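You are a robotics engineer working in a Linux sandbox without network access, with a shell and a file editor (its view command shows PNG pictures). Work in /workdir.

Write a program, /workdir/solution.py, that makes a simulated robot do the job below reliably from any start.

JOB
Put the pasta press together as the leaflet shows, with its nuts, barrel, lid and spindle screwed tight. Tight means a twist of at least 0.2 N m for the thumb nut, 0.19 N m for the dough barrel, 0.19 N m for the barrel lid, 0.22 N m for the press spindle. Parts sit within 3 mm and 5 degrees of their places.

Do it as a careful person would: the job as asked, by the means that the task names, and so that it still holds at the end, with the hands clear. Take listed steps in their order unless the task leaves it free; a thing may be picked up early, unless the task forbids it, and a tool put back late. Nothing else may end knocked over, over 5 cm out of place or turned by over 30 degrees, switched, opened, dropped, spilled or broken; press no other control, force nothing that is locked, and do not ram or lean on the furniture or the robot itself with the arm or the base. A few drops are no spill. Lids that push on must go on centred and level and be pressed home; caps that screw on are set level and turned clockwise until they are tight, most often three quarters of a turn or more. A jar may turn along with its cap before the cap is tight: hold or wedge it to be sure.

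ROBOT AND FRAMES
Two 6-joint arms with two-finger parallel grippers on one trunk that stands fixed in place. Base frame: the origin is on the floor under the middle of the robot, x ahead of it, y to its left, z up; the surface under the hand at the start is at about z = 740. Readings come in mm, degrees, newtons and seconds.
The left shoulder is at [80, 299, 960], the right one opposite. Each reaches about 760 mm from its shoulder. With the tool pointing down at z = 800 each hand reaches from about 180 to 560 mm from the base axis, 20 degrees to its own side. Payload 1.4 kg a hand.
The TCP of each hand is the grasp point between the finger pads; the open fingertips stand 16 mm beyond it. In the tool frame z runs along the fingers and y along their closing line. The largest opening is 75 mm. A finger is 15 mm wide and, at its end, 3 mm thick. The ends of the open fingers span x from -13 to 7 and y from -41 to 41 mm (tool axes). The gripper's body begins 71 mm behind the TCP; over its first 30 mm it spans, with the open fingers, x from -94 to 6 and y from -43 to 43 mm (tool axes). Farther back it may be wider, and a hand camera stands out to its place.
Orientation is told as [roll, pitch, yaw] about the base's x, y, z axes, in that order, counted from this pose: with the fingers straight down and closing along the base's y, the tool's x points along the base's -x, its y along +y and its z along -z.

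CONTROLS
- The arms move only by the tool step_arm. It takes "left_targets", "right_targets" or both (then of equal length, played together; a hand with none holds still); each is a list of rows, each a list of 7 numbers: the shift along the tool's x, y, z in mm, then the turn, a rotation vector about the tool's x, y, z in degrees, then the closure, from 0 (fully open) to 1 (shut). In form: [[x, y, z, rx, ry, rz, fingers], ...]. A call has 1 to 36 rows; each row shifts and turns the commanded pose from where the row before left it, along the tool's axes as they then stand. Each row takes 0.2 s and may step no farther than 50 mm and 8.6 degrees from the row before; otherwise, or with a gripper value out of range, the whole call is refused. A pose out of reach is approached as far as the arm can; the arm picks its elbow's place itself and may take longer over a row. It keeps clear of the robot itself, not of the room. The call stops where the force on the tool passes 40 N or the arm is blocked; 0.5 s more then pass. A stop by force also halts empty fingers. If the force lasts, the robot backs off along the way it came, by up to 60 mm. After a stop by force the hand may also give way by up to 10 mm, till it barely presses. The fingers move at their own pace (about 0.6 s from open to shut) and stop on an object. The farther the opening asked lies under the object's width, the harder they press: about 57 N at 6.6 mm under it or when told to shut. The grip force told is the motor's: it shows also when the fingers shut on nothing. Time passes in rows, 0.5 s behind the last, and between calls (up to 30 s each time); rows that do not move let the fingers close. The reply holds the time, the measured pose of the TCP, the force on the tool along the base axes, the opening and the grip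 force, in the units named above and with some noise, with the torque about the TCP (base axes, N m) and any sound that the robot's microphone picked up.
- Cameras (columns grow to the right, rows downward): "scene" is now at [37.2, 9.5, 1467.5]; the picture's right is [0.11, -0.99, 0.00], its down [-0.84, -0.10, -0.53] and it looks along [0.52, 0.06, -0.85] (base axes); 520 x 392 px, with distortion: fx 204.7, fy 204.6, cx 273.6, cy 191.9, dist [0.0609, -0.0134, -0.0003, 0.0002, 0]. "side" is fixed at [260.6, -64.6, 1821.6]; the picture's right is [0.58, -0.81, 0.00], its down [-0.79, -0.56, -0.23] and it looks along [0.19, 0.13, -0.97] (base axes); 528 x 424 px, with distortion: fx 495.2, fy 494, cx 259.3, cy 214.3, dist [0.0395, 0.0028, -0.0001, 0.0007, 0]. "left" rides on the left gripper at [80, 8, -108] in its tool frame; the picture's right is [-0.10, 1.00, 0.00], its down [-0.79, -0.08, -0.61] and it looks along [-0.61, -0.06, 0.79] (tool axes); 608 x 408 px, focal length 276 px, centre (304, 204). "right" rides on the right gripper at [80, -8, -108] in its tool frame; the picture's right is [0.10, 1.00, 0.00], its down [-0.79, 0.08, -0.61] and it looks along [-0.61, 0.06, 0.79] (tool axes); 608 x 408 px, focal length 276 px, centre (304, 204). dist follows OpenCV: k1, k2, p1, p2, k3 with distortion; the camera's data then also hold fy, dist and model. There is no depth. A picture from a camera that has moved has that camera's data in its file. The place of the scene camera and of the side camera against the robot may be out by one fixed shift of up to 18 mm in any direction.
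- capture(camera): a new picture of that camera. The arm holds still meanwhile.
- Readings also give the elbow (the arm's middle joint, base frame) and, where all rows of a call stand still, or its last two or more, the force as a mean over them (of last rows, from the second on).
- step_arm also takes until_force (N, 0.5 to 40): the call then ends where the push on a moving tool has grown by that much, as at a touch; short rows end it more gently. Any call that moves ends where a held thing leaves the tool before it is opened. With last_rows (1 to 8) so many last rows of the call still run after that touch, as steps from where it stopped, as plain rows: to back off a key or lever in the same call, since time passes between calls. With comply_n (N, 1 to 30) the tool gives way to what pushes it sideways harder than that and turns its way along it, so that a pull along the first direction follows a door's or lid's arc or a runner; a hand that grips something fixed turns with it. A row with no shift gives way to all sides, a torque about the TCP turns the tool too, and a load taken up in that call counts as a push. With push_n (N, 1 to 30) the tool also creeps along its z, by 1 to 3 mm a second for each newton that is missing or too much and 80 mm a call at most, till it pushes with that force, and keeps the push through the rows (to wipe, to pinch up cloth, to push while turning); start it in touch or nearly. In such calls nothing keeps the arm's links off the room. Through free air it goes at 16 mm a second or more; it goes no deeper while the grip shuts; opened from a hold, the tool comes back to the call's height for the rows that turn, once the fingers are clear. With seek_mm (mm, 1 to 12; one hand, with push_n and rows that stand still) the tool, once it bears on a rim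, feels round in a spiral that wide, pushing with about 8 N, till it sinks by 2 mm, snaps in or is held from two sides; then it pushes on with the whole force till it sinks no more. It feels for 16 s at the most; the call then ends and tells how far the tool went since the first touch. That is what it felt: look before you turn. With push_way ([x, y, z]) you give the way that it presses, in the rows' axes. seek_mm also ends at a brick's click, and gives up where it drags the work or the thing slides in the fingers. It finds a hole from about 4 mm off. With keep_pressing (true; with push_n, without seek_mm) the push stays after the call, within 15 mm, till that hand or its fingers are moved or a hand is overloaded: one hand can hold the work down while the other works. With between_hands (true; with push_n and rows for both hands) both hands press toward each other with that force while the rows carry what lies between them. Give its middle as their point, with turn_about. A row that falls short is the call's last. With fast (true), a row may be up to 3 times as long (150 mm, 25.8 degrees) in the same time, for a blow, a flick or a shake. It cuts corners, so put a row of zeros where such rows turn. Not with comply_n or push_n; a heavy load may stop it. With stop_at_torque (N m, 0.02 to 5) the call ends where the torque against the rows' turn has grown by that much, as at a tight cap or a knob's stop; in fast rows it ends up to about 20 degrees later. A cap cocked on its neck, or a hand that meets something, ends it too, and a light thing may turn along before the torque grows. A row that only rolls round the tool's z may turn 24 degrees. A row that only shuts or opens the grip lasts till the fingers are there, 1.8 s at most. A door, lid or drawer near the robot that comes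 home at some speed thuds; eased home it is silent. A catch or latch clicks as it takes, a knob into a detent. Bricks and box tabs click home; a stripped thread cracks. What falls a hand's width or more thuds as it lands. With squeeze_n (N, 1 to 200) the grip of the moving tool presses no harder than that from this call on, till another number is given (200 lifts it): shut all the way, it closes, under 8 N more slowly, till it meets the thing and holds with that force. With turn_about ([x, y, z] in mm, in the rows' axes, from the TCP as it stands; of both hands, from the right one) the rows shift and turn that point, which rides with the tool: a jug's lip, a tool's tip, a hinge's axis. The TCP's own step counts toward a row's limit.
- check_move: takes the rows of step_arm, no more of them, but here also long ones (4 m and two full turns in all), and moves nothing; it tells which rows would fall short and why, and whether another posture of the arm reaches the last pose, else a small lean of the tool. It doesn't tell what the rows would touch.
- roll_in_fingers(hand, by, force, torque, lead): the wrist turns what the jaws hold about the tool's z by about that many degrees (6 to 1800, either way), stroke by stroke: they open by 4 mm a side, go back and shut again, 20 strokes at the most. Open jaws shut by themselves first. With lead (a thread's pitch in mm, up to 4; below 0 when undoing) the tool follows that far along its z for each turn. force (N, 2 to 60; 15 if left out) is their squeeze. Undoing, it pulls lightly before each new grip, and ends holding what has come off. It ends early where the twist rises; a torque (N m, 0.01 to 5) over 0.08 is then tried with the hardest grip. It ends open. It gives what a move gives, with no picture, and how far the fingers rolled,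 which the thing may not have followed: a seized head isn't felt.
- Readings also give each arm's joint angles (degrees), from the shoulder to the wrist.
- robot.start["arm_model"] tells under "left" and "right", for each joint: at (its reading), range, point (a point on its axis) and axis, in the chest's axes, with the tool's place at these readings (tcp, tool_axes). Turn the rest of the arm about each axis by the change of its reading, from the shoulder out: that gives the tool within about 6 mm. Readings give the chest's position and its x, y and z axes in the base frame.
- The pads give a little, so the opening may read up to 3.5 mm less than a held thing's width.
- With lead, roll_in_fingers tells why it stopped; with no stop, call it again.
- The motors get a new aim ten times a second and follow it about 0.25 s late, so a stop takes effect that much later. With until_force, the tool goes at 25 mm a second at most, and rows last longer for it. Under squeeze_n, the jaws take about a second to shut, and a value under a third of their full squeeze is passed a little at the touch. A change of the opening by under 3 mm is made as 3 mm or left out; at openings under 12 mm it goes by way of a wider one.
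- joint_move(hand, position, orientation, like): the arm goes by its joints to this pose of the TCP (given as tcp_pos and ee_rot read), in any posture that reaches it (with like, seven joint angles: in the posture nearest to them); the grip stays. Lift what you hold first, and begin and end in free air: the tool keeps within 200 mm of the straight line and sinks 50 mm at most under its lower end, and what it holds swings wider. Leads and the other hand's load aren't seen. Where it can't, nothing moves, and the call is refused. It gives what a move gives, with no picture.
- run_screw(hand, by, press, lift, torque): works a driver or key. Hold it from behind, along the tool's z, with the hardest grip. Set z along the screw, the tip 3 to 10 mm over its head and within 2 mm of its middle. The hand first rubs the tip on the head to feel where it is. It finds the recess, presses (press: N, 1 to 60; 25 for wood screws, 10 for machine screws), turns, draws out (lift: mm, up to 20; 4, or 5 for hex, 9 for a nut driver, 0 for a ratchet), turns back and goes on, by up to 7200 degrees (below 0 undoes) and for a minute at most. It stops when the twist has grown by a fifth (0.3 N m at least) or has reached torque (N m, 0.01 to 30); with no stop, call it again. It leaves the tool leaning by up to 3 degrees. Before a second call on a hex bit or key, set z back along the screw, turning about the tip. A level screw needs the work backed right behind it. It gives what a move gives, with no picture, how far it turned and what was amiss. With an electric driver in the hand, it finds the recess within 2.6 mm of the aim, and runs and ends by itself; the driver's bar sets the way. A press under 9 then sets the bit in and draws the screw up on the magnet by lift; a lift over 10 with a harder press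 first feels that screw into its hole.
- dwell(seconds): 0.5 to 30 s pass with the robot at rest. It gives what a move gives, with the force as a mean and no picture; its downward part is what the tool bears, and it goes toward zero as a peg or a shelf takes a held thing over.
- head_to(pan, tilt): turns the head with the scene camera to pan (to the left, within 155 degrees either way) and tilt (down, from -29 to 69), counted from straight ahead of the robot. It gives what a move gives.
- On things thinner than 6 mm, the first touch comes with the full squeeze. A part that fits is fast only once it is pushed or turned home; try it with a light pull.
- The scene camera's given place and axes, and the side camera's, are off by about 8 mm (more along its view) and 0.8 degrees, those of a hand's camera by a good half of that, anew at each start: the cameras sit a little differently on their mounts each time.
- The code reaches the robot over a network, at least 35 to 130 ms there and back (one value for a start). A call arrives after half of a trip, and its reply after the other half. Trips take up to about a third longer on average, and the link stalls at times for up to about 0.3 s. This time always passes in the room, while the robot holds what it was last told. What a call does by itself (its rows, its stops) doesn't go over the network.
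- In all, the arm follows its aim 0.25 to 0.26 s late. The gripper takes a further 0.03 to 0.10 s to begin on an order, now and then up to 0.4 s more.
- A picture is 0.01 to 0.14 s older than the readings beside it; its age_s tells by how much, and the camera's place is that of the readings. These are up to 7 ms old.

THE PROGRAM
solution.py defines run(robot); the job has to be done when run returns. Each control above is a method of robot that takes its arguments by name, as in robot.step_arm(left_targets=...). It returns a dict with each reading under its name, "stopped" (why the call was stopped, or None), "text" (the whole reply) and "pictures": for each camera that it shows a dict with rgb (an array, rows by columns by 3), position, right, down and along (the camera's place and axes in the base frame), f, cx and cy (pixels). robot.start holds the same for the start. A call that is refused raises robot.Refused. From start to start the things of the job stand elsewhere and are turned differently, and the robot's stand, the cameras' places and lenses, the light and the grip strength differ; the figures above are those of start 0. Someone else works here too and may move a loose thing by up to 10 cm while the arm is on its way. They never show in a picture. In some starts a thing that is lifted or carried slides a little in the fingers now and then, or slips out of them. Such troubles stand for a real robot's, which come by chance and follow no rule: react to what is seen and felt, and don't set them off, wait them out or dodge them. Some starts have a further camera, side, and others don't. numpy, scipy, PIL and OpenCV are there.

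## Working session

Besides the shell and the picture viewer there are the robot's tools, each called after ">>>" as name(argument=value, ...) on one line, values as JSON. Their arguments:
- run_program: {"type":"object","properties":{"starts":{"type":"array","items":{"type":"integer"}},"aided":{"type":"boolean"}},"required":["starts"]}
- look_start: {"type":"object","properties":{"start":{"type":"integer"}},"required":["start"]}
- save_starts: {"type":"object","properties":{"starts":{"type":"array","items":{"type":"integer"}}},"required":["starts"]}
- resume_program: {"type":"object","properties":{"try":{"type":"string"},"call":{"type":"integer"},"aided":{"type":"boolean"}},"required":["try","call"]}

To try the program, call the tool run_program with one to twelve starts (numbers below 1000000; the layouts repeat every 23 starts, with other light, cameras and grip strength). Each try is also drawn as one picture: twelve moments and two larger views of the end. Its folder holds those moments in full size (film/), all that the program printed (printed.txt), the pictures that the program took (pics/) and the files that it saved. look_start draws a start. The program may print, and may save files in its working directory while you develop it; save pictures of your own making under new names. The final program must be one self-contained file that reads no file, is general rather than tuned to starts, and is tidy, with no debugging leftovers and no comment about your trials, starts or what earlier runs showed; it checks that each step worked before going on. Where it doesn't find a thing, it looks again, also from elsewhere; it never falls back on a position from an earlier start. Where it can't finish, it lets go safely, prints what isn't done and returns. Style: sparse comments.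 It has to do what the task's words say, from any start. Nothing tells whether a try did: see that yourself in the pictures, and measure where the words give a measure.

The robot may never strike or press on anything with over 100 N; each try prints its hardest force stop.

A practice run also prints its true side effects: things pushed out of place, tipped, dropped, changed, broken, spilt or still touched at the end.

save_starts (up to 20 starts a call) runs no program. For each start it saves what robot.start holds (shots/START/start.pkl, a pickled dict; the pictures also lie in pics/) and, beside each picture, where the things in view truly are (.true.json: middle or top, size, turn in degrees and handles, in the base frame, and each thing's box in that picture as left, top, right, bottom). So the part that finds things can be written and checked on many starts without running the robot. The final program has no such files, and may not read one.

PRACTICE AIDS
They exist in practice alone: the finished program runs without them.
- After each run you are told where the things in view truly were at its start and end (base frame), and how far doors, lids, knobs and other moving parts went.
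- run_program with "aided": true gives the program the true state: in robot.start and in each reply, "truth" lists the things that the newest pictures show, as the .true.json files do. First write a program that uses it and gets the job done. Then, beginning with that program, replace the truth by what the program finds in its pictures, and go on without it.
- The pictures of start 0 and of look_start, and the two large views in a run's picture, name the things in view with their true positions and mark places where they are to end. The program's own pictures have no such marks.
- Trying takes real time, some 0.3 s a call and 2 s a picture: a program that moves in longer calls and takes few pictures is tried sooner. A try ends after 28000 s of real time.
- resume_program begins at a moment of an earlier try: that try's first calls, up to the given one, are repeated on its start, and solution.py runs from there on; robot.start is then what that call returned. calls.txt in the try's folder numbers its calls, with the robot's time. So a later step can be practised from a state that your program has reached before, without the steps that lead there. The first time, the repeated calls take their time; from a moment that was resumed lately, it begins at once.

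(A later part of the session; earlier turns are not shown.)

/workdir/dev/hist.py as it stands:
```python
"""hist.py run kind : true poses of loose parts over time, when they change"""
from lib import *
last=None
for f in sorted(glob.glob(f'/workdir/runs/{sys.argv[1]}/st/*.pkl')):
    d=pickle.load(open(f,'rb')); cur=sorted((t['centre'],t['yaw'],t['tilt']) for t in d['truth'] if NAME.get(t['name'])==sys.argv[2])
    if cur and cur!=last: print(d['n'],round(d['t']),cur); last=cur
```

```bash
cd /workdir/runs; grep -nE "#(71[6-9]|72[0-5]) " 035_start63/out.txt | cut -c1-260; cd ../dev; python zoom.py spindle 035_start63:718 035_start63:720 035_start63:725 035_start64:728 035_start64:732; grep -nE "#(72[0-9]|73[0-9]|74[0-9]|75[0-9]) " ../runs/035_start64/out.txt | cut -c1-200; python hist.py 035_start64 spindle
```

```text
763:1331s #716 look base:0.88 dish:0.90 leg:0.90 plate:0.87 nut:0.94 nut:0.92 nut:0.88 barrel:0.89 lid:0.86 spindle:0.71 holder:0.87
764:1331s #716 CHECK lid 0.86 [  0.     0.09 148.62] 1.18 truth (292,-35 z149-171 yaw151 tilt0) (292,-35 z0-95 yaw-122 tilt0)
765:1331s #716 FITTED lid 0.86 [  0.07   0.07 149.  ] truth (292,-35 z149-171 yaw151 tilt0) (292,-35 z0-95 yaw-122 tilt0)
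766:1331s #716 CHECKPOINT lid
767:1331s #716 INSERT spindle 0 2.61 right Grip(yaw=56.3217628423058, tilt=38, hold=Hold(pinch=48, width=26, opening=48, wall=0, short=0)) Grip(yaw=48.57151320234749, tilt=38, hold=Hold(pinch=48, width=26, opening=48, wall=0, short=0))
768:1339s #718 look spindle:0.55 holder:0.87
769:1341s #720 look spindle:0.66 holder:0.72
770:1341s #720 settle [ 4.93 -0.33  6.48 -0.08 -0.83 -0.72]
771:1342s #721 settle [ 0.94  0.24  1.89  0.06  0.2  -0.41]
772:1344s #722 settle [ 0.47  2.89 -1.67  0.07  0.21  0.22]
773:1345s #723 settle [-2.14 -1.04 -2.7  -0.18  0.75 -0.25]
774:1346s #724 settle [-1.41  0.28 -1.59  0.22  0.47  0.09]
775:1346s #725 look spindle:0.10 holder:0.67
776:1346s #725 SETBACK the spindle is not where it was
796:1236s #720 tighten 5 [-0.67 -1.69  1.    0.19 -0.01  5.06] [0.23 0.26 0.88] 56.4
797:1240s #724 look base:0.86 dish:0.93 plate:0.89 nut:0.92 nut:0.77 nut:0.92 barrel:1.00 lid:0.86
798:1240s #724 CHECK lid 0.86 [  0.06  -0.66 148.4 ] 0.47 truth (297,26 z149-171 yaw159 tilt0) (296,26 z0-95 yaw6 tilt0)
799:1240s #724 FITTED lid 0.86 [  0.4   -0.58 149.  ] truth (297,26 z149-171 yaw159 tilt0) (296,26 z0-95 yaw6 tilt0)
800:1240s #724 CHECKPOINT lid
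801:1240s #724 INSERT spindle 0 0.67 right Grip(yaw=-55.26028307380524, tilt=20, hold=Hold(pinch=48, width=26, opening=48, wall=0, short=0)) Grip(yaw=54.310442909350854, tilt=20, hold=Hold(pinch=48, w
802:1253s #728 look spindle:0.50 holder:0.75
803:1254s #730 look spindle:0.54 holder:0.87
804:1254s #730 settle [ 0.21 -2.32  0.43 -0.17  0.07 -0.37]
805:1256s #731 settle [ 0.1  -0.53 -0.27 -0.03 -0.01 -0.36]
806:1256s #732 look spindle:0.47 holder:0.88
807:1256s #732 SETBACK the spindle is not where it was
808:1263s #737 look holder:0.92
809:1268s #739 look base:0.89 dish:0.71 leg:0.92 plate:0.67 nut:0.57 holder:0.93
810:1268s #739 picked out [('spindle', array([ 420.68, -345.55]))]
811:1268s #739 INSERT spindle 0 0.36 right Grip(yaw=-55.19765583650482, tilt=20, hold=Hold(pinch=48, width=26, opening=48, wall=0, short=0)) Grip(yaw=54.33693681093731, tilt=20, hold=Hold(pinch=48, wi
812:1276s #741 look spindle:0.80 holder:0.82
813:1277s #743 look spindle:0.74 holder:0.80
814:1277s #743 settle [-0.29 -2.23 -1.87 -0.01  0.43 -0.2 ]
815:1279s #744 settle [-2.45 -0.17 -2.82  0.09  0.36 -0.37]
816:1280s #745 settle [ 4.1  -1.53  2.32 -0.1  -0.77 -0.5 ]
817:1281s #746 settle [-0.65 -1.45  0.01  0.43 -0.05 -0.39]
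818:1281s #747 look spindle:0.68 holder:0.89
819:1281s #747 settle [-0.05 -0.49 -0.35  0.45 -0.05 -0.25]
820:1281s #747 take spindle pinch at [-1.24 -0.32  7.46] lean [-0.39  0.35 -0.22]
821:1282s #748 gap 25.5 60.3
822:1284s #750 look spindle*:0.87 holder:0.74
823:1284s #750 held 0.87 [15.75 -0.42 52.71] [1.03 0.93 1.35] 25.5 truth (429,-341 z34-90 yaw-67 tilt0)
824:1290s #752 look base:0.94 dish:0.93 leg:0.81 plate:0.69 nut:0.87 nut:0.84 barrel:0.96 lid:0.97 spindle*:0.76
825:1290s #752 held 0.76 [15.92 -0.36 53.12] [1.07 1.17 1.05] 25.5 truth (298,28 z198-256 yaw43 tilt2)
826:1291s #754 look base:0.99 dish:0.89 leg:0.78 plate:0.73 nut:0.80 nut:0.78 barrel:0.96 lid:0.96 spindle*:0.80
827:1291s #754 held 0.8 [15.81 -0.28 53.14] [1.06 1.11 0.74] 25.5 truth (297,28 z181-238 yaw42 tilt2)
828:1291s #754 settle [-1.62 -2.98 -2.91  0.19  0.09  0.25]
829:1293s #755 settle [-0.25 -2.88 -2.33  0.36 -0.11  0.12]
830:1294s #756 settle [ 0.14 -0.9  -2.2   0.69 -0.16  0.22]
831:1294s #757 settle [-1.01 -0.23 -1.94  0.67 -0.17  0.4 ]
832:1296s #758 settle [ 1.18 -1.81  0.52  0.93 -0.38  0.15]
833:1296s #759 settle [-2.03  0.57  0.29  1.04 -0.22  0.5 ]
49 107 [([429.0, -341.0, 767.0], -67.0, 0)]
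750 1284 [([429.0, -341.0, 802.0], -67.0, 0)]
752 1290 [([298.0, 28.0, 967.0], 43.0, 2)]
754 1291 [([297.0, 28.0, 949.0], 42.0, 2)]
762 1298 [([296.0, 25.0, 947.0], 42.0, 1)]
774 1312 [([297.0, 26.0, 921.0], 42.0, 0)]
800 1365 [([297.0, 26.0, 918.0], 147.0, 0)]
824 1418 [([297.0, 26.0, 915.0], 145.0, 0)]
844 1476 [([297.0, 26.0, 912.0], 145.0, 0)]
859 1494 [([297.0, 26.0, 912.0], 43.0, 0)]
```

View /tmp/a.png

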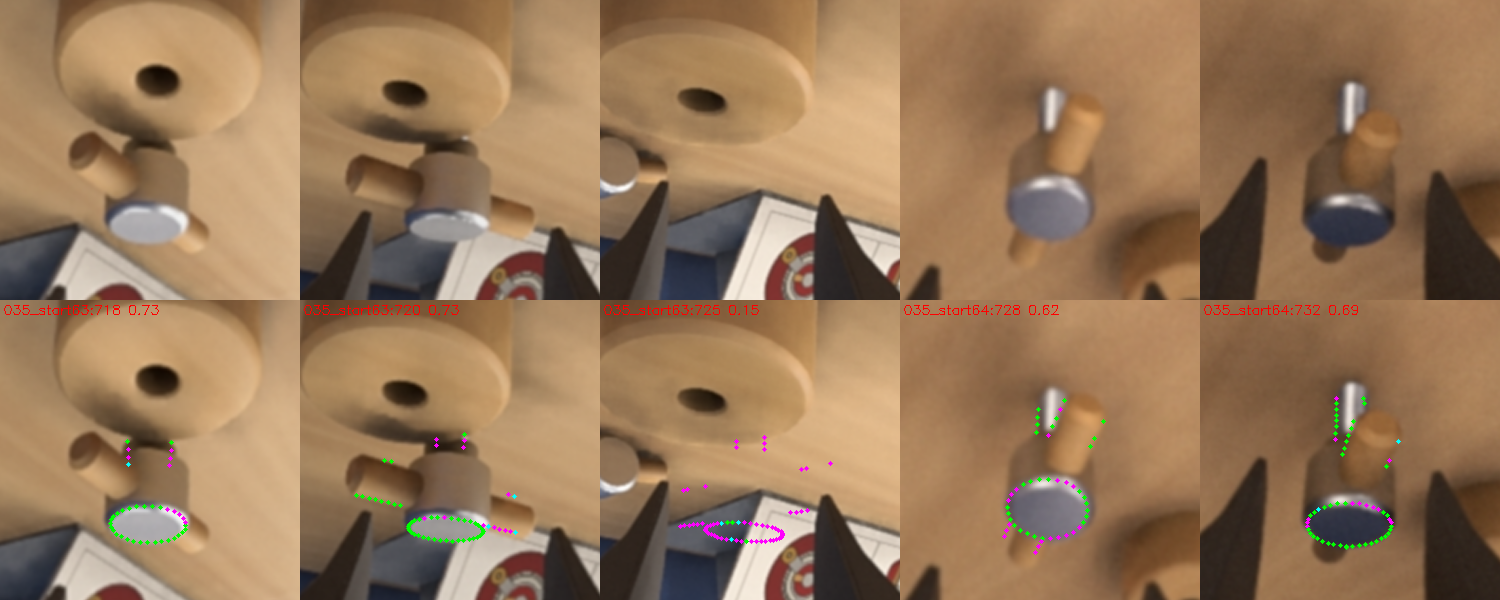

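```bash
cd /workdir/runs; grep -E "#(29[0-9]|3[0-9][0-9]|4[0-8][0-9]) " 035_start52/out.txt | grep -v -E "settle| held |look" | cut -c1-220; cd ../dev; python hist.py 035_start52 nut | cut -c1-200 | awk 'NR<16 || NR%8==0'
```

```text
414s #290 home [ -0.17  -0.63 -81.7 ] [-0.06  1.5  -0.21  0.16 -0.11 -0.06]
418s #293 CHECKPOINT inserted
418s #294 CHECK leg 0.87 [ 56.49 -32.32  13.7 ] 0.62 truth (351,-36 z14-74 yaw100 tilt0) (249,15 z14-74 yaw-46 tilt0) (256,-99 z14-74 yaw-5 tilt0) (286,-40 z0-95 yaw-86 tilt0)
418s #294 FITTED leg 0.87 [ 57.16 -33.    14.  ] truth (351,-36 z14-74 yaw100 tilt0) (249,15 z14-74 yaw-46 tilt0) (256,-99 z14-74 yaw-5 tilt0) (286,-40 z0-95 yaw-86 tilt0)
418s #294 CHECKPOINT leg
418s #294 INSERT plate 0 0.74 right Grip(yaw=32.016616181425626, tilt=30, hold=Hold(pinch=19.5, width=51, opening=61, wall=0, short=0)) Grip(yaw=400.10048011792946, tilt=30, hold=Hold(pinch=19.5, width=51, opening=61, wa
427s #300 take plate pinch at [-1.39  0.73  8.03] lean [-0.23  0.17 -0.04]
429s #301 gap 49.8 57.9
437s #304 send stopped [] [ 0.6 -0.4  0.8] [-0.01 -0.03  0.01]
446s #311 CHECKPOINT inserted
446s #312 CHECK plate 0.53 [ 0.28 -0.64 74.66] 4.33 truth (299,-40 z95-113 yaw-83 tilt0) (286,-40 z0-95 yaw-86 tilt0)
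446s #312 FITTED plate 0.53 [ 0.28 -0.64 74.66] truth (299,-40 z95-113 yaw-83 tilt0) (286,-40 z0-95 yaw-86 tilt0)
446s #312 CHECKPOINT plate
446s #312 INSERT nut 1 0.95 right Grip(yaw=-18.75819623927451, tilt=0, hold=Hold(pinch=13.5, width=26.6, opening=48, wall=0, short=0)) Grip(yaw=125.43941734823139, tilt=0, hold=Hold(pinch=13.5, width=26.6, opening=48, wa
456s #320 take nut pinch at [-1.21 -0.8   5.84] lean [ 0.18 -0.01 -0.2 ]
457s #321 gap 24.9 57.9
498s #359 peck nut (0, 0) [4.26 5.89 7.27] [4.09 5.89 6.94] lean 1.48 [-0.09  3.16 -0.08 -0.09 -0.05 -0.09]
502s #360 stroke [ 3.7  -9.04 34.96] 96.03 [ 1.05  0.85  1.47 -3.67 -0.26  2.87] [-0.07 -0.02  0.17] 24.9
502s #361 then [  4.62 -10.64   8.41]
512s #365 SLID? 0.49
527s #376 peck nut (0, 0) [1.21 1.28 6.32] [1.04 1.09 6.08] lean 0.94 [-0.07  3.12 -0.15 -0.07 -0.03  0.03]
530s #377 stroke [-1.13 -6.68 38.35] 95.11 [ 0.76  0.44  1.83 -4.51  0.45  2.98] [-0.13 -0.08  0.16] 24.6
530s #378 then [-0.56 -8.05  7.29]
552s #393 peck nut [2. 0.] [4.13 1.23 6.12] [4.05 1.39 5.88] lean 1.21 [-0.07  3.1  -0.2   0.04 -0.06  0.02]
555s #394 stroke [-3.23 -6.51 38.42] 95.24 [ 0.77  0.69  1.31 -4.31  0.86  2.9 ] [-0.07 -0.11  0.14] 24.6
555s #395 then [-1.6  -6.85  7.4 ]
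578s #408 peck nut [-2.  0.] [0.1  1.38 6.09] [0.16 1.3  5.75] lean 0.77 [-0.07  2.98 -0.02 -0.12 -0.13  0.01]
581s #409 stroke [-1.17 -6.87 38.43] 95.57 [ 0.83  0.65  1.43 -4.16  0.54  2.54] [-0.09 -0.02  0.1 ] 24.6
581s #410 then [-0.54 -8.19  6.98]
601s #422 peck nut [1.   1.73] [1.5  2.89 5.92] [1.69 2.75 5.49] lean 0.75 [-0.04  2.99 -0.11 -0.06 -0.03  0.06]
605s #423 stroke [  0.81 -10.5   38.42] 95.35 [ 1.07  0.6   1.66 -4.56 -0.13  2.68] [-0.15  0.13  0.1 ] 24.6
605s #424 then [  2.46 -11.91   7.14]
624s #437 peck nut [-1.   -1.73] [ 0.34 -0.04  5.99] [ 0.36 -0.49  5.53] lean 0.67 [-0.01  3.04 -0.15 -0.04 -0.03  0.08]
628s #438 stroke [ 0.1  -7.24 38.23] 95.33 [ 0.93  0.65  1.38 -3.89  0.49  2.73] [-0.1  -0.09  0.07] 24.6
628s #439 then [ 0.93 -8.42  7.07]
648s #452 peck nut [-1.    1.73] [0.84 2.89 5.63] [1.85 2.13 5.42] lean 1.08 [ 0.07  2.96 -0.07 -0.02 -0.05 -0.03]
652s #453 stroke [-2.19 -7.04 38.18] 95.67 [ 0.78  0.57  1.47 -4.43  0.54  2.41] [-0.1  -0.11  0.19] 24.6
652s #454 then [-1.45 -8.44  6.3 ]
677s #472 peck nut [ 1.   -1.73] [ 2.22 -0.94  5.71] [ 2.17 -1.23  5.42] lean 0.88 [ 0.01  3.02 -0.13 -0.07  0.06  0.01]
681s #473 stroke [-0.62 -7.45 38.09] 95.34 [ 1.    0.64  1.32 -3.96  0.66  2.8 ] [-0.07  0.01  0.14] 24.6
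681s #474 then [ 0.11 -8.94  6.35]
690s #476 SETBACK the nut does not go in
698s #481 set down [ 452.28 -140.28  739.9 ] 0.56
709s #489 picked out [('nut', array([ 452.49, -140.48]))]
709s #489 INSERT nut 1 0.88 right Grip(yaw=-3.702657006995249, tilt=0, hold=Hold(pinch=13.5, width=26.6, opening=48, wall=0, short=0)) Grip(yaw=125.44922655786554, tilt=0, hold=Hold(pinch=13.5, width=26.6, opening=48, wa
49 106 [([316.0, -170.0, 747.0], 54.0, 0), ([403.0, -321.0, 747.0], -147.0, 0), ([441.0, -165.0, 747.0], -88.0, 0)]
54 113 [([316.0, -170.0, 747.0], 54.0, 0), ([403.0, -321.0, 747.0], -147.0, 0), ([443.0, -166.0, 747.0], -88.0, 0)]
71 135 [([316.0, -170.0, 747.0], 54.0, 0), ([403.0, -321.0, 747.0], -147.0, 0), ([443.0, -166.0, 782.0], -88.0, 0)]
73 139 [([316.0, -170.0, 747.0], 54.0, 0), ([376.0, -407.0, 773.0], -162.0, 1), ([403.0, -321.0, 747.0], -147.0, 0)]
79 146 [([316.0, -170.0, 747.0], 54.0, 0), ([370.0, -405.0, 747.0], -162.0, 0), ([403.0, -321.0, 747.0], -147.0, 0)]
138 229 [([305.0, -175.0, 747.0], 76.0, 0), ([370.0, -405.0, 747.0], -162.0, 0), ([403.0, -321.0, 747.0], -147.0, 0)]
323 458 [([305.0, -175.0, 747.0], 76.0, 0), ([372.0, -405.0, 784.0], -163.0, 0), ([403.0, -321.0, 747.0], -147.0, 0)]
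325 465 [([305.0, -175.0, 747.0], 76.0, 0), ([352.0, -38.0, 865.0], -19.0, 3), ([403.0, -321.0, 747.0], -147.0, 0)]
327 467 [([305.0, -175.0, 747.0], 76.0, 0), ([354.0, -37.0, 850.0], -19.0, 2), ([403.0, -321.0, 747.0], -147.0, 0)]
335 474 [([305.0, -175.0, 747.0], 76.0, 0), ([354.0, -35.0, 850.0], -19.0, 2), ([403.0, -321.0, 747.0], -147.0, 0)]
343 481 [([305.0, -175.0, 747.0], 76.0, 0), ([355.0, -34.0, 850.0], -18.0, 1), ([403.0, -321.0, 747.0], -147.0, 0)]
361 502 [([305.0, -175.0, 747.0], 76.0, 0), ([356.0, -46.0, 850.0], 154.0, 3), ([403.0, -321.0, 747.0], -147.0, 0)]
365 512 [([305.0, -175.0, 747.0], 76.0, 0), ([351.0, -42.0, 850.0], -19.0, 3), ([403.0, -321.0, 747.0], -147.0, 0)]
373 522 [([305.0, -175.0, 747.0], 76.0, 0), ([355.0, -34.0, 850.0], -19.0, 1), ([403.0, -321.0, 747.0], -147.0, 0)]
378 530 [([305.0, -175.0, 747.0], 76.0, 0), ([351.0, -43.0, 850.0], 155.0, 1), ([403.0, -321.0, 747.0], -147.0, 0)]
382 540 [([305.0, -175.0, 747.0], 76.0, 0), ([353.0, -36.0, 850.0], -19.0, 1), ([403.0, -321.0, 747.0], -147.0, 0)]
424 605 [([305.0, -175.0, 747.0], 76.0, 0), ([353.0, -47.0, 850.0], 154.0, 2), ([403.0, -321.0, 747.0], -147.0, 0)]
466 669 [([305.0, -175.0, 747.0], 76.0, 0), ([356.0, -36.0, 850.0], -19.0, 0), ([403.0, -321.0, 747.0], -147.0, 0)]
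524 752 [([305.0, -175.0, 747.0], 76.0, 0), ([353.0, -40.0, 850.0], 155.0, 1), ([446.0, -139.0, 747.0], -122.0, 0)]
560 810 [([305.0, -175.0, 747.0], 76.0, 0), ([354.0, -36.0, 850.0], -18.0, 1), ([446.0, -139.0, 747.0], -122.0, 0)]
606 880 [([305.0, -175.0, 747.0], 76.0, 0), ([350.0, -40.0, 850.0], 155.0, 2), ([446.0, -139.0, 747.0], -122.0, 0)]
649 950 [([305.0, -175.0, 747.0], 76.0, 0), ([388.0, -227.0, 772.0], -132.0, 1), ([446.0, -139.0, 747.0], -122.0, 0)]
698 1025 [([305.0, -175.0, 747.0], 76.0, 0), ([354.0, -36.0, 850.0], -19.0, 1), ([446.0, -139.0, 747.0], -122.0, 0)]
752 1094 [([305.0, -175.0, 747.0], 76.0, 0), ([350.0, -39.0, 852.0], -19.0, 1), ([446.0, -139.0, 747.0], -122.0, 0)]
816 1166 [([305.0, -175.0, 747.0], 76.0, 0), ([340.0, -29.0, 852.0], 156.0, 3), ([446.0, -139.0, 747.0], -122.0, 0)]
892 1254 [([305.0, -175.0, 747.0], 76.0, 0), ([338.0, -31.0, 852.0], 156.0, 3), ([446.0, -139.0, 747.0], -122.0, 0)]
961 1354 [([305.0, -175.0, 747.0], 76.0, 0), ([390.0, -228.0, 783.0], -132.0, 0), ([446.0, -139.0, 747.0], -122.0, 0)]
1011 1412 [([305.0, -175.0, 747.0], 76.0, 0), ([355.0, -35.0, 853.0], -18.0, 0), ([446.0, -139.0, 747.0], -122.0, 0)]
1075 1483 [([305.0, -175.0, 747.0], 76.0, 0), ([340.0, -31.0, 852.0], 156.0, 3), ([446.0, -139.0, 747.0], -122.0, 0)]
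1131 1562 [([305.0, -175.0, 747.0], 76.0, 0), ([352.0, -35.0, 836.0], 154.0, 0), ([446.0, -139.0, 747.0], -122.0, 0)]
1207 1740 [([249.0, 14.0, 850.0], -179.0, 1), ([352.0, -35.0, 829.0], -46.0, 0), ([428.0, -105.0, 747.0], -162.0, 180)]
1260 1878 [([249.0, 16.0, 829.0], 135.0, 0), ([256.0, -98.0, 853.0], -73.0, 178), ([352.0, -35.0, 829.0], -46.0, 0)]
```

```bash
cd /workdir/runs; grep -E "#(6[5-9][0-9]) " 035_start54/out.txt | grep -v -E "settle" | cut -c1-260 | head -50; echo; grep -E "#(44[0-9]|45[0-9]|46[0-9]|47[0-9]|5[89][0-9]|6[0-9][0-9]|70[0-9]) " 035_start59/out.txt | grep -v -E "settle" | cut -c1-220 | head -120
```

```text
1155s #650 back 1 1.35 [-1.67 -0.96 -0.  ] -93.56
1159s #651 STOPPED step_arm stopped in row 10 (left hand): the torque grew by the amount asked; the commanded pose is now the measured one
1159s #651 send stopped [] [ 2.2 -0.7  1.1] [-0.82 -0.18 -0.05]
1160s #652 stroke [-1.84 -0.32 14.96] -44.42 [ 0.   -0.07  0.09 -0.15 -0.    0.2 ] [-0.67 -0.21  0.08] 56.8
1161s #653 tighten 3 [-0.28  1.28 -1.59  1.45 -0.17  1.55] [ 0.01 -0.09  0.13] 56.8
1162s #654 tighten 5 [-0.28  1.23 -1.52  1.37 -1.04  1.65] [-0.17  0.05  0.15] 56.8
1163s #655 tighten 7 [-0.29  1.22 -1.5   1.35 -0.16  1.55] [-0.08 -0.19  0.11] 56.8
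1169s #656 stroke [ 2.07  0.62 14.09] 98.38 [ 0.22 -1.66  0.96 -0.97 -0.3   2.65] [-0.64 -0.28  0.11] 56.8
1173s #657 back 2 0.2 [ 0.06 -0.22 -0.32] -93.28
1180s #658 STOPPED step_arm stopped in row 22 (left hand): the torque grew by the amount asked; the commanded pose is now the measured one
1180s #658 send stopped [] [-0.5 -0.1 -1.3] [-0.02  0.09  0.06]
1180s #659 stroke [-0.32  0.7  12.81] 41.44 [-0.02  0.01 -0.03  0.03 -0.    0.08] [0.01 0.04 0.08] 56.5
1181s #660 tighten 3 [-0.48 -1.89  1.37 -1.47 -0.03  3.45] [0.23 0.26 0.53] 56.5
1182s #661 tighten 5 [-0.61 -1.97  1.52 -1.41 -0.01  5.13] [0.33 0.57 0.9 ] 56.5
1186s #665 look base:0.88 dish:0.91 leg:0.78 plate:0.89 nut:0.87 nut:1.00 nut:0.89 barrel:1.00 lid:0.83 holder:0.94
1186s #665 CHECK lid 0.83 [  0.44   0.75 148.09] 0.71 truth (289,21 z149-171 yaw-128 tilt0) (289,20 z0-95 yaw150 tilt0)
1186s #665 FITTED lid 0.83 [  0.37   0.94 149.  ] truth (289,21 z149-171 yaw-128 tilt0) (289,20 z0-95 yaw150 tilt0)
1186s #665 CHECKPOINT lid
1186s #665 ASIDE spindle 18.92 right Grip(yaw=343.7926118859463, tilt=63, hold=Hold(pinch=44, width=66, opening=75, wall=0, short=5)) Grip(yaw=25.529697990533045, tilt=63, hold=Hold(pinch=44, width=66, opening=75, wall=0, short=5)) [ 395. -140.]
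1201s #669 look spindle:0.62
1203s #671 look spindle:0.70
1209s #676 look spindle:0.70
1209s #676 take spindle pinch at [-1.85  0.36 10.44] lean [12.97 -0.6   6.92]
1210s #677 gap 65.2 58.0
1212s #679 look spindle*:0.76
1212s #679 held 0.76 [37.93  0.29 31.37] [-0.34 -0.51 -0.1 ] 65.2 truth (795,-281 z31-87 yaw-89 tilt0)
1218s #681 look base:0.76 dish:0.79 leg:0.92 plate:0.72 nut:0.69 spindle*:0.84 holder:0.65
1218s #681 held 0.84 [37.75  0.29 31.9 ] [-0.3   0.24 -0.28] 65.2 truth (396,-144 z27-82 yaw-62 tilt0)
1222s #684 set down [ 394.25 -142.85  743.51] 0.48
1224s #686 SETBACK no posture comes near the goal
1225s #687 SETBACK no posture comes near the goal
1226s #688 SETBACK no posture comes near the goal
1226s #689 SETBACK no posture comes near the goal
1227s #690 SETBACK no posture comes near the goal
1228s #691 SETBACK no posture comes near the goal
1229s #692 SETBACK no posture comes near the goal
1231s #695 END cpu 92

784s #440 look base:0.77 dish:0.81 leg:0.91 leg:0.97 nut*:0.93 die:0.71 piston:0.96 spindle:0.80 holder:0.83
784s #440 held 0.93 [ 5.92  0.27 19.09] [-0.37  0.17  0.22] 25.7 truth (321,-145 z25-40 yaw28 tilt1) (315,-40 z82-96 yaw-89 tilt0) (231,37 z82-96 yaw-12 tilt0)
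787s #442 set down [ 318.04 -141.78  740.57] 0.9
791s #446 look base:0.86 dish:0.86 leg:0.88 leg:1.00 plate:0.78 nut:0.92 nut:0.88 die:0.53 spindle:0.69 holder:0.85
791s #446 INSERT nut 0 0.88 right Grip(yaw=31.450601999512955, tilt=0, hold=Hold(pinch=13.5, width=26.6, opening=48, wall=0, short=0)) Grip(yaw=125.50363563072699, tilt=0, hold=Hold(pinch=13.5, width=26.6, opening=48, wa
794s #448 look base:0.88 dish:0.87 leg:0.96 leg:0.99 plate:0.83 nut:0.81 nut:0.97 spindle:0.79 holder:0.80
796s #450 look base:0.87 dish:0.85 leg:1.00 leg:1.00 nut:0.88 spindle:0.77 holder:0.94
798s #452 look base:0.97 dish:0.85 leg:0.99 nut:0.86 spindle:0.83 holder:1.00
800s #454 take nut pinch at [-1.37 -0.75  7.98] lean [ 0.21  0.62 -0.16]
802s #455 gap 24.8 57.9
803s #457 look base:0.85 dish:0.87 leg:0.90 leg:0.98 nut*:0.82 spindle:0.81 holder:0.85
803s #457 held 0.82 [-1.25  0.11 22.13] [-1.09  0.36  0.01] 24.8 truth (316,-145 z34-48 yaw30 tilt0) (315,-40 z82-96 yaw-89 tilt0) (231,37 z82-96 yaw-12 tilt0)
806s #458 STOPPED step_arm stopped in row 5 (right hand): the held thing left the tool; the commanded pose is now the measured one
806s #458 send stopped [] [-0.3  0.   0.8] [-0.01 -0.02  0.03]
806s #459 SETBACK the right arm was stopped: stopped in row 5 (right hand): the held thing left the tool; the commanded pose is now the measured one
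816s #465 look base:0.78 dish:0.87 leg:0.92 leg:0.74 leg:0.88 plate:0.73 nut:0.91 nut:0.75 spindle:0.77 holder:1.00
826s #468 look base:0.95 dish:0.76 leg:0.98 leg:1.00 plate:1.00 nut:0.84 spindle:0.92 holder:0.94
826s #468 picked out [('nut', array([ 323.72, -124.58]))]
826s #468 INSERT nut 0 0.83 right Grip(yaw=33.63036633388604, tilt=0, hold=Hold(pinch=13.5, width=26.6, opening=48, wall=0, short=0)) Grip(yaw=125.53196302671385, tilt=0, hold=Hold(pinch=13.5, width=26.6, opening=48, wal
832s #470 look base:0.89 dish:0.86 leg:0.99 leg:0.97 plate:0.82 nut:0.89 nut:0.98 spindle:0.87 holder:0.90
834s #472 look base:0.96 dish:0.89 leg:1.00 leg:1.00 nut:0.93 spindle:0.79 holder:0.95
839s #477 look base:0.97 dish:0.84 leg:1.00 nut:0.81 spindle:0.77
840s #478 take nut pinch at [-2.06  0.33  6.76] lean [ 0.46 -0.01 -0.72]
842s #479 gap 24.8 57.4
1042s #580 look barrel:0.91 lid:0.98
1045s #583 look barrel:0.82 lid:1.00
1045s #583 take barrel pinch at [-1.07 -0.17  7.21] lean [-0.02  0.18  0.33]
1046s #584 gap 56.5 58.3
1048s #586 look barrel*:0.95 lid:0.96
1048s #586 held 0.95 [-1.2   0.44 65.34] [-0.06 -0.28 -0.  ] 56.5 truth (475,352 z34-111 yaw63 tilt0)
1052s #588 look base:0.96 dish:0.63 leg:0.81 leg:0.92 plate:0.78 nut:0.89 nut:0.89 barrel*:0.87 piston:0.45 spindle:0.75 holder:0.93
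1052s #588 held 0.87 [-1.18  0.53 65.9 ] [-0.14 -2.01  0.03] 56.5 truth (295,21 z108-185 yaw78 tilt0)
1054s #590 look base:0.96 dish:0.83 leg:0.77 plate:0.86 nut:0.95 nut:0.78 barrel*:0.87 piston:0.77 spindle:0.76 holder:0.97
1054s #590 held 0.87 [-1.37  0.72 66.16] [-0.23 -2.03  0.01] 56.5 truth (299,22 z96-174 yaw78 tilt1)
1059s #596 look base:0.98 dish:0.59 leg:0.81 plate:0.71 nut:0.90 nut:0.87 barrel*:0.88 piston:0.41 spindle:0.77 holder:0.93
1059s #596 held 0.88 [-1.47  0.81 66.33] [-0.33 -2.07  0.01] 56.5 truth (298,22 z93-172 yaw77 tilt1)
1062s #597 peck barrel (0, 0) [ 1.04 -1.29  5.05] [-2.76  0.19 -2.62] lean 1.34 [ 0.05  1.36 -0.61  0.27  0.48 -0.25]
1066s #598 stroke [ 1.78  0.14 65.91] 94.45 [-0.62 -0.96  0.66 -1.6  -1.48  1.51] [-0.29  0.28  0.18] 56.5
1066s #599 look base:0.93 dish:0.86 leg:0.85 leg:0.92 plate:0.73 nut:0.86 nut:0.87 die:1.00 barrel*:0.87
1066s #599 held 0.87 [-1.99  0.75 66.31] [-0.29 -2.9   0.01] 56.5 truth (296,23 z85-162 yaw-96 tilt0)
1066s #599 then [ 1.92 -0.51 -4.09]
1076s #603 look base:0.14 dish:0.17 leg:0.36 plate:0.21 nut:0.01 nut:0.12 die:0.49 barrel*:0.79 piston:0.74 spindle:0.83 holder:0.98
1076s #603 held 0.79 [-2.23  0.74 66.56] [-0.29 -3.34  0.  ] 56.5 truth (296,27 z99-177 yaw79 tilt1)
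1084s #611 look base:0.11 dish:0.22 leg:0.34 plate:0.16 nut:0.01 nut:0.13 die:0.35 barrel*:0.80 piston:0.41 spindle:0.72 holder:0.94
1084s #611 held 0.8 [-2.54  0.71 66.61] [-0.27 -3.51  0.01] 56.5 truth (296,26 z100-177 yaw78 tilt0)
1092s #619 look base:0.13 dish:0.26 leg:0.24 plate:0.18 nut:0.01 nut:0.14 die:0.59 barrel*:0.82 piston:0.51 spindle:0.74 holder:0.93
1092s #619 held 0.82 [-2.93  0.66 66.79] [-0.3 -3.8  0. ] 56.5 truth (296,26 z100-177 yaw78 tilt0)
1100s #627 look base:0.16 dish:0.25 leg:0.16 plate:0.22 nut:0.00 nut:0.13 die:0.54 barrel*:0.83 piston:0.64 spindle:0.80 holder:0.97
1100s #627 held 0.83 [-3.4   0.63 67.  ] [-0.28 -4.08  0.01] 56.5 truth (296,26 z100-177 yaw79 tilt0)
1110s #635 peck barrel (0, 0) [-1.32  2.67 11.23] [-1.5   2.73 10.66] lean 0.73 [ 0.04  3.02  0.51 -0.52  0.95 -0.  ]
1115s #636 stroke [-10.25  18.25  64.39] 92.74 [-0.28 -0.95 -0.06 -5.74 -0.73  2.23] [-0.01  0.19  0.08] 56.5
1115s #637 look base:0.10 dish:0.11 leg:0.07 plate:0.17 nut:0.00 nut:0.23 die:0.24 barrel*:0.93
1115s #637 held 0.93 [-3.89  0.49 66.86] [-0.31 -4.88 -0.02] 56.5 truth (284,44 z84-167 yaw-96 tilt4)
1115s #637 then [-10.52  22.37  -5.4 ]
1115s #637 CHECKPOINT inserted
1120s #638 back 0 4.0 [37.89 27.67  0.63] -94.63
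1120s #639 look base:0.05 dish:0.36 plate:0.16 die:0.21 barrel:0.12 lid:1.00
1120s #639    seen 4.0 truth (283,46 z86-163 yaw-93 tilt0)
1129s #644 stroke [ 7.7  -7.34 61.96] 96.14 [-0.24 -1.68  0.89  0.96 -0.36  1.03] [-0.06 -0.08  0.06] 0.0
1129s #644 SETBACK the fingers missed the barrel
1138s #649 look base:0.13 dish:0.19 leg:0.14 leg:0.39 plate:0.22 nut:0.15 nut:0.11 barrel:0.28 spindle:0.90 holder:1.00
1142s #651 look base:0.11 dish:0.24 leg:0.38 leg:0.19 plate:0.15 nut:0.20 nut:0.06 barrel:0.12
1146s #653 look base:0.18 dish:0.20 leg:0.08 leg:0.24 leg:0.00 plate:0.28 nut:0.02 nut:0.11 nut:0.19 die:0.11 barrel:0.15 piston:0.75 lid:1.00
1153s #655 look base:0.13 dish:0.12 leg:0.11 leg:0.20 plate:0.21 nut:0.01 nut:0.20 nut:0.13 barrel:0.24 spindle:0.82 holder:0.85
1161s #657 look base:0.22 dish:0.27 leg:0.05 leg:0.08 plate:0.19 nut:0.02 nut:0.25 die:0.00 barrel:0.15 piston:0.84 spindle:0.66 holder:0.99
1168s #659 look base:0.22 dish:0.25 leg:0.62 leg:0.30 plate:0.12 nut:0.21 nut:0.12 nut:0.02 die:0.21
1174s #661 look base:0.11 dish:0.25 leg:0.13 leg:0.52 leg:0.10 plate:0.22 nut:0.08 nut:0.26 nut:0.21 die:0.13 piston:0.87
1174s #661 picked out [('barrel', False)]
1182s #663 look base:0.22 dish:0.19 leg:0.09 leg:0.10 leg:0.20 plate:0.22 nut:0.03 nut:0.32 nut:0.34 die:0.19 piston:0.63 holder:0.89
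1182s #663 picked out [('barrel', False)]
1193s #666 look base:0.20 dish:0.26 leg:0.20 leg:0.23 plate:0.19 nut:0.03 nut:0.43 nut:0.32 die:0.13 spindle:0.84 holder:0.93
1193s #666 picked out [('barrel', False)]
1200s #668 look base:0.22 piston:0.68 lid:0.98
1204s #670 look base:0.23 dish:0.27 leg:0.16 plate:0.13 nut:0.11 die:0.03 piston:0.75 lid:0.98
1209s #672 look lid:0.98
1211s #674 look lid:0.99
1213s #676 look lid:0.98
1217s #678 look piston:0.77 lid:0.98
1220s #680 look base:0.14 dish:0.22 leg:0.25 plate:0.25 nut:0.12 nut:0.18 die:0.28 piston:0.84 lid:0.98
1223s #682 look base:0.26 dish:0.16 leg:0.34 leg:0.33 plate:0.21 nut:0.17 nut:0.19 nut:0.08 die:0.20 piston:0.67 lid:1.00 spindle:0.72
1227s #684 look base:0.24 dish:0.18 leg:0.33 leg:0.34 plate:0.23 nut:0.14 nut:0.12 nut:0.11 die:0.23 spindle:0.83 holder:0.97
1233s #686 look lid:1.00
1237s #690 look spindle:0.96 holder:0.99
1241s #692 look base:0.38 dish:0.29 leg:0.41 leg:0.47 plate:0.42 nut:0.38 die:0.03 spindle:0.90 holder:0.88
1246s #694 look holder:0.88
1248s #696 look 
1250s #698 look lid:1.00 holder:0.96
1254s #700 look spindle:0.66 holder:0.98
1257s #702 look base:0.03 dish:0.12 leg:0.10 plate:0.14 nut:0.05 nut:0.22 die:0.19 spindle:0.86 holder:0.99
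1260s #704 look base:0.10 dish:0.20 leg:0.10 leg:0.21 plate:0.20 nut:0.18 nut:0.38 nut:0.33 die:0.24 piston:0.88 spindle:0.86 holder:0.98
1264s #706 look base:0.15 dish:0.29 leg:0.19 leg:0.13 plate:0.34 nut:0.30 nut:0.39 nut:0.32 die:0.18 piston:0.80 spindle:0.90 holder:0.97
1270s #708 look 
1270s #708 picked out [('barrel', False)]
1270s #708 SETBACK the barrel was not found
```

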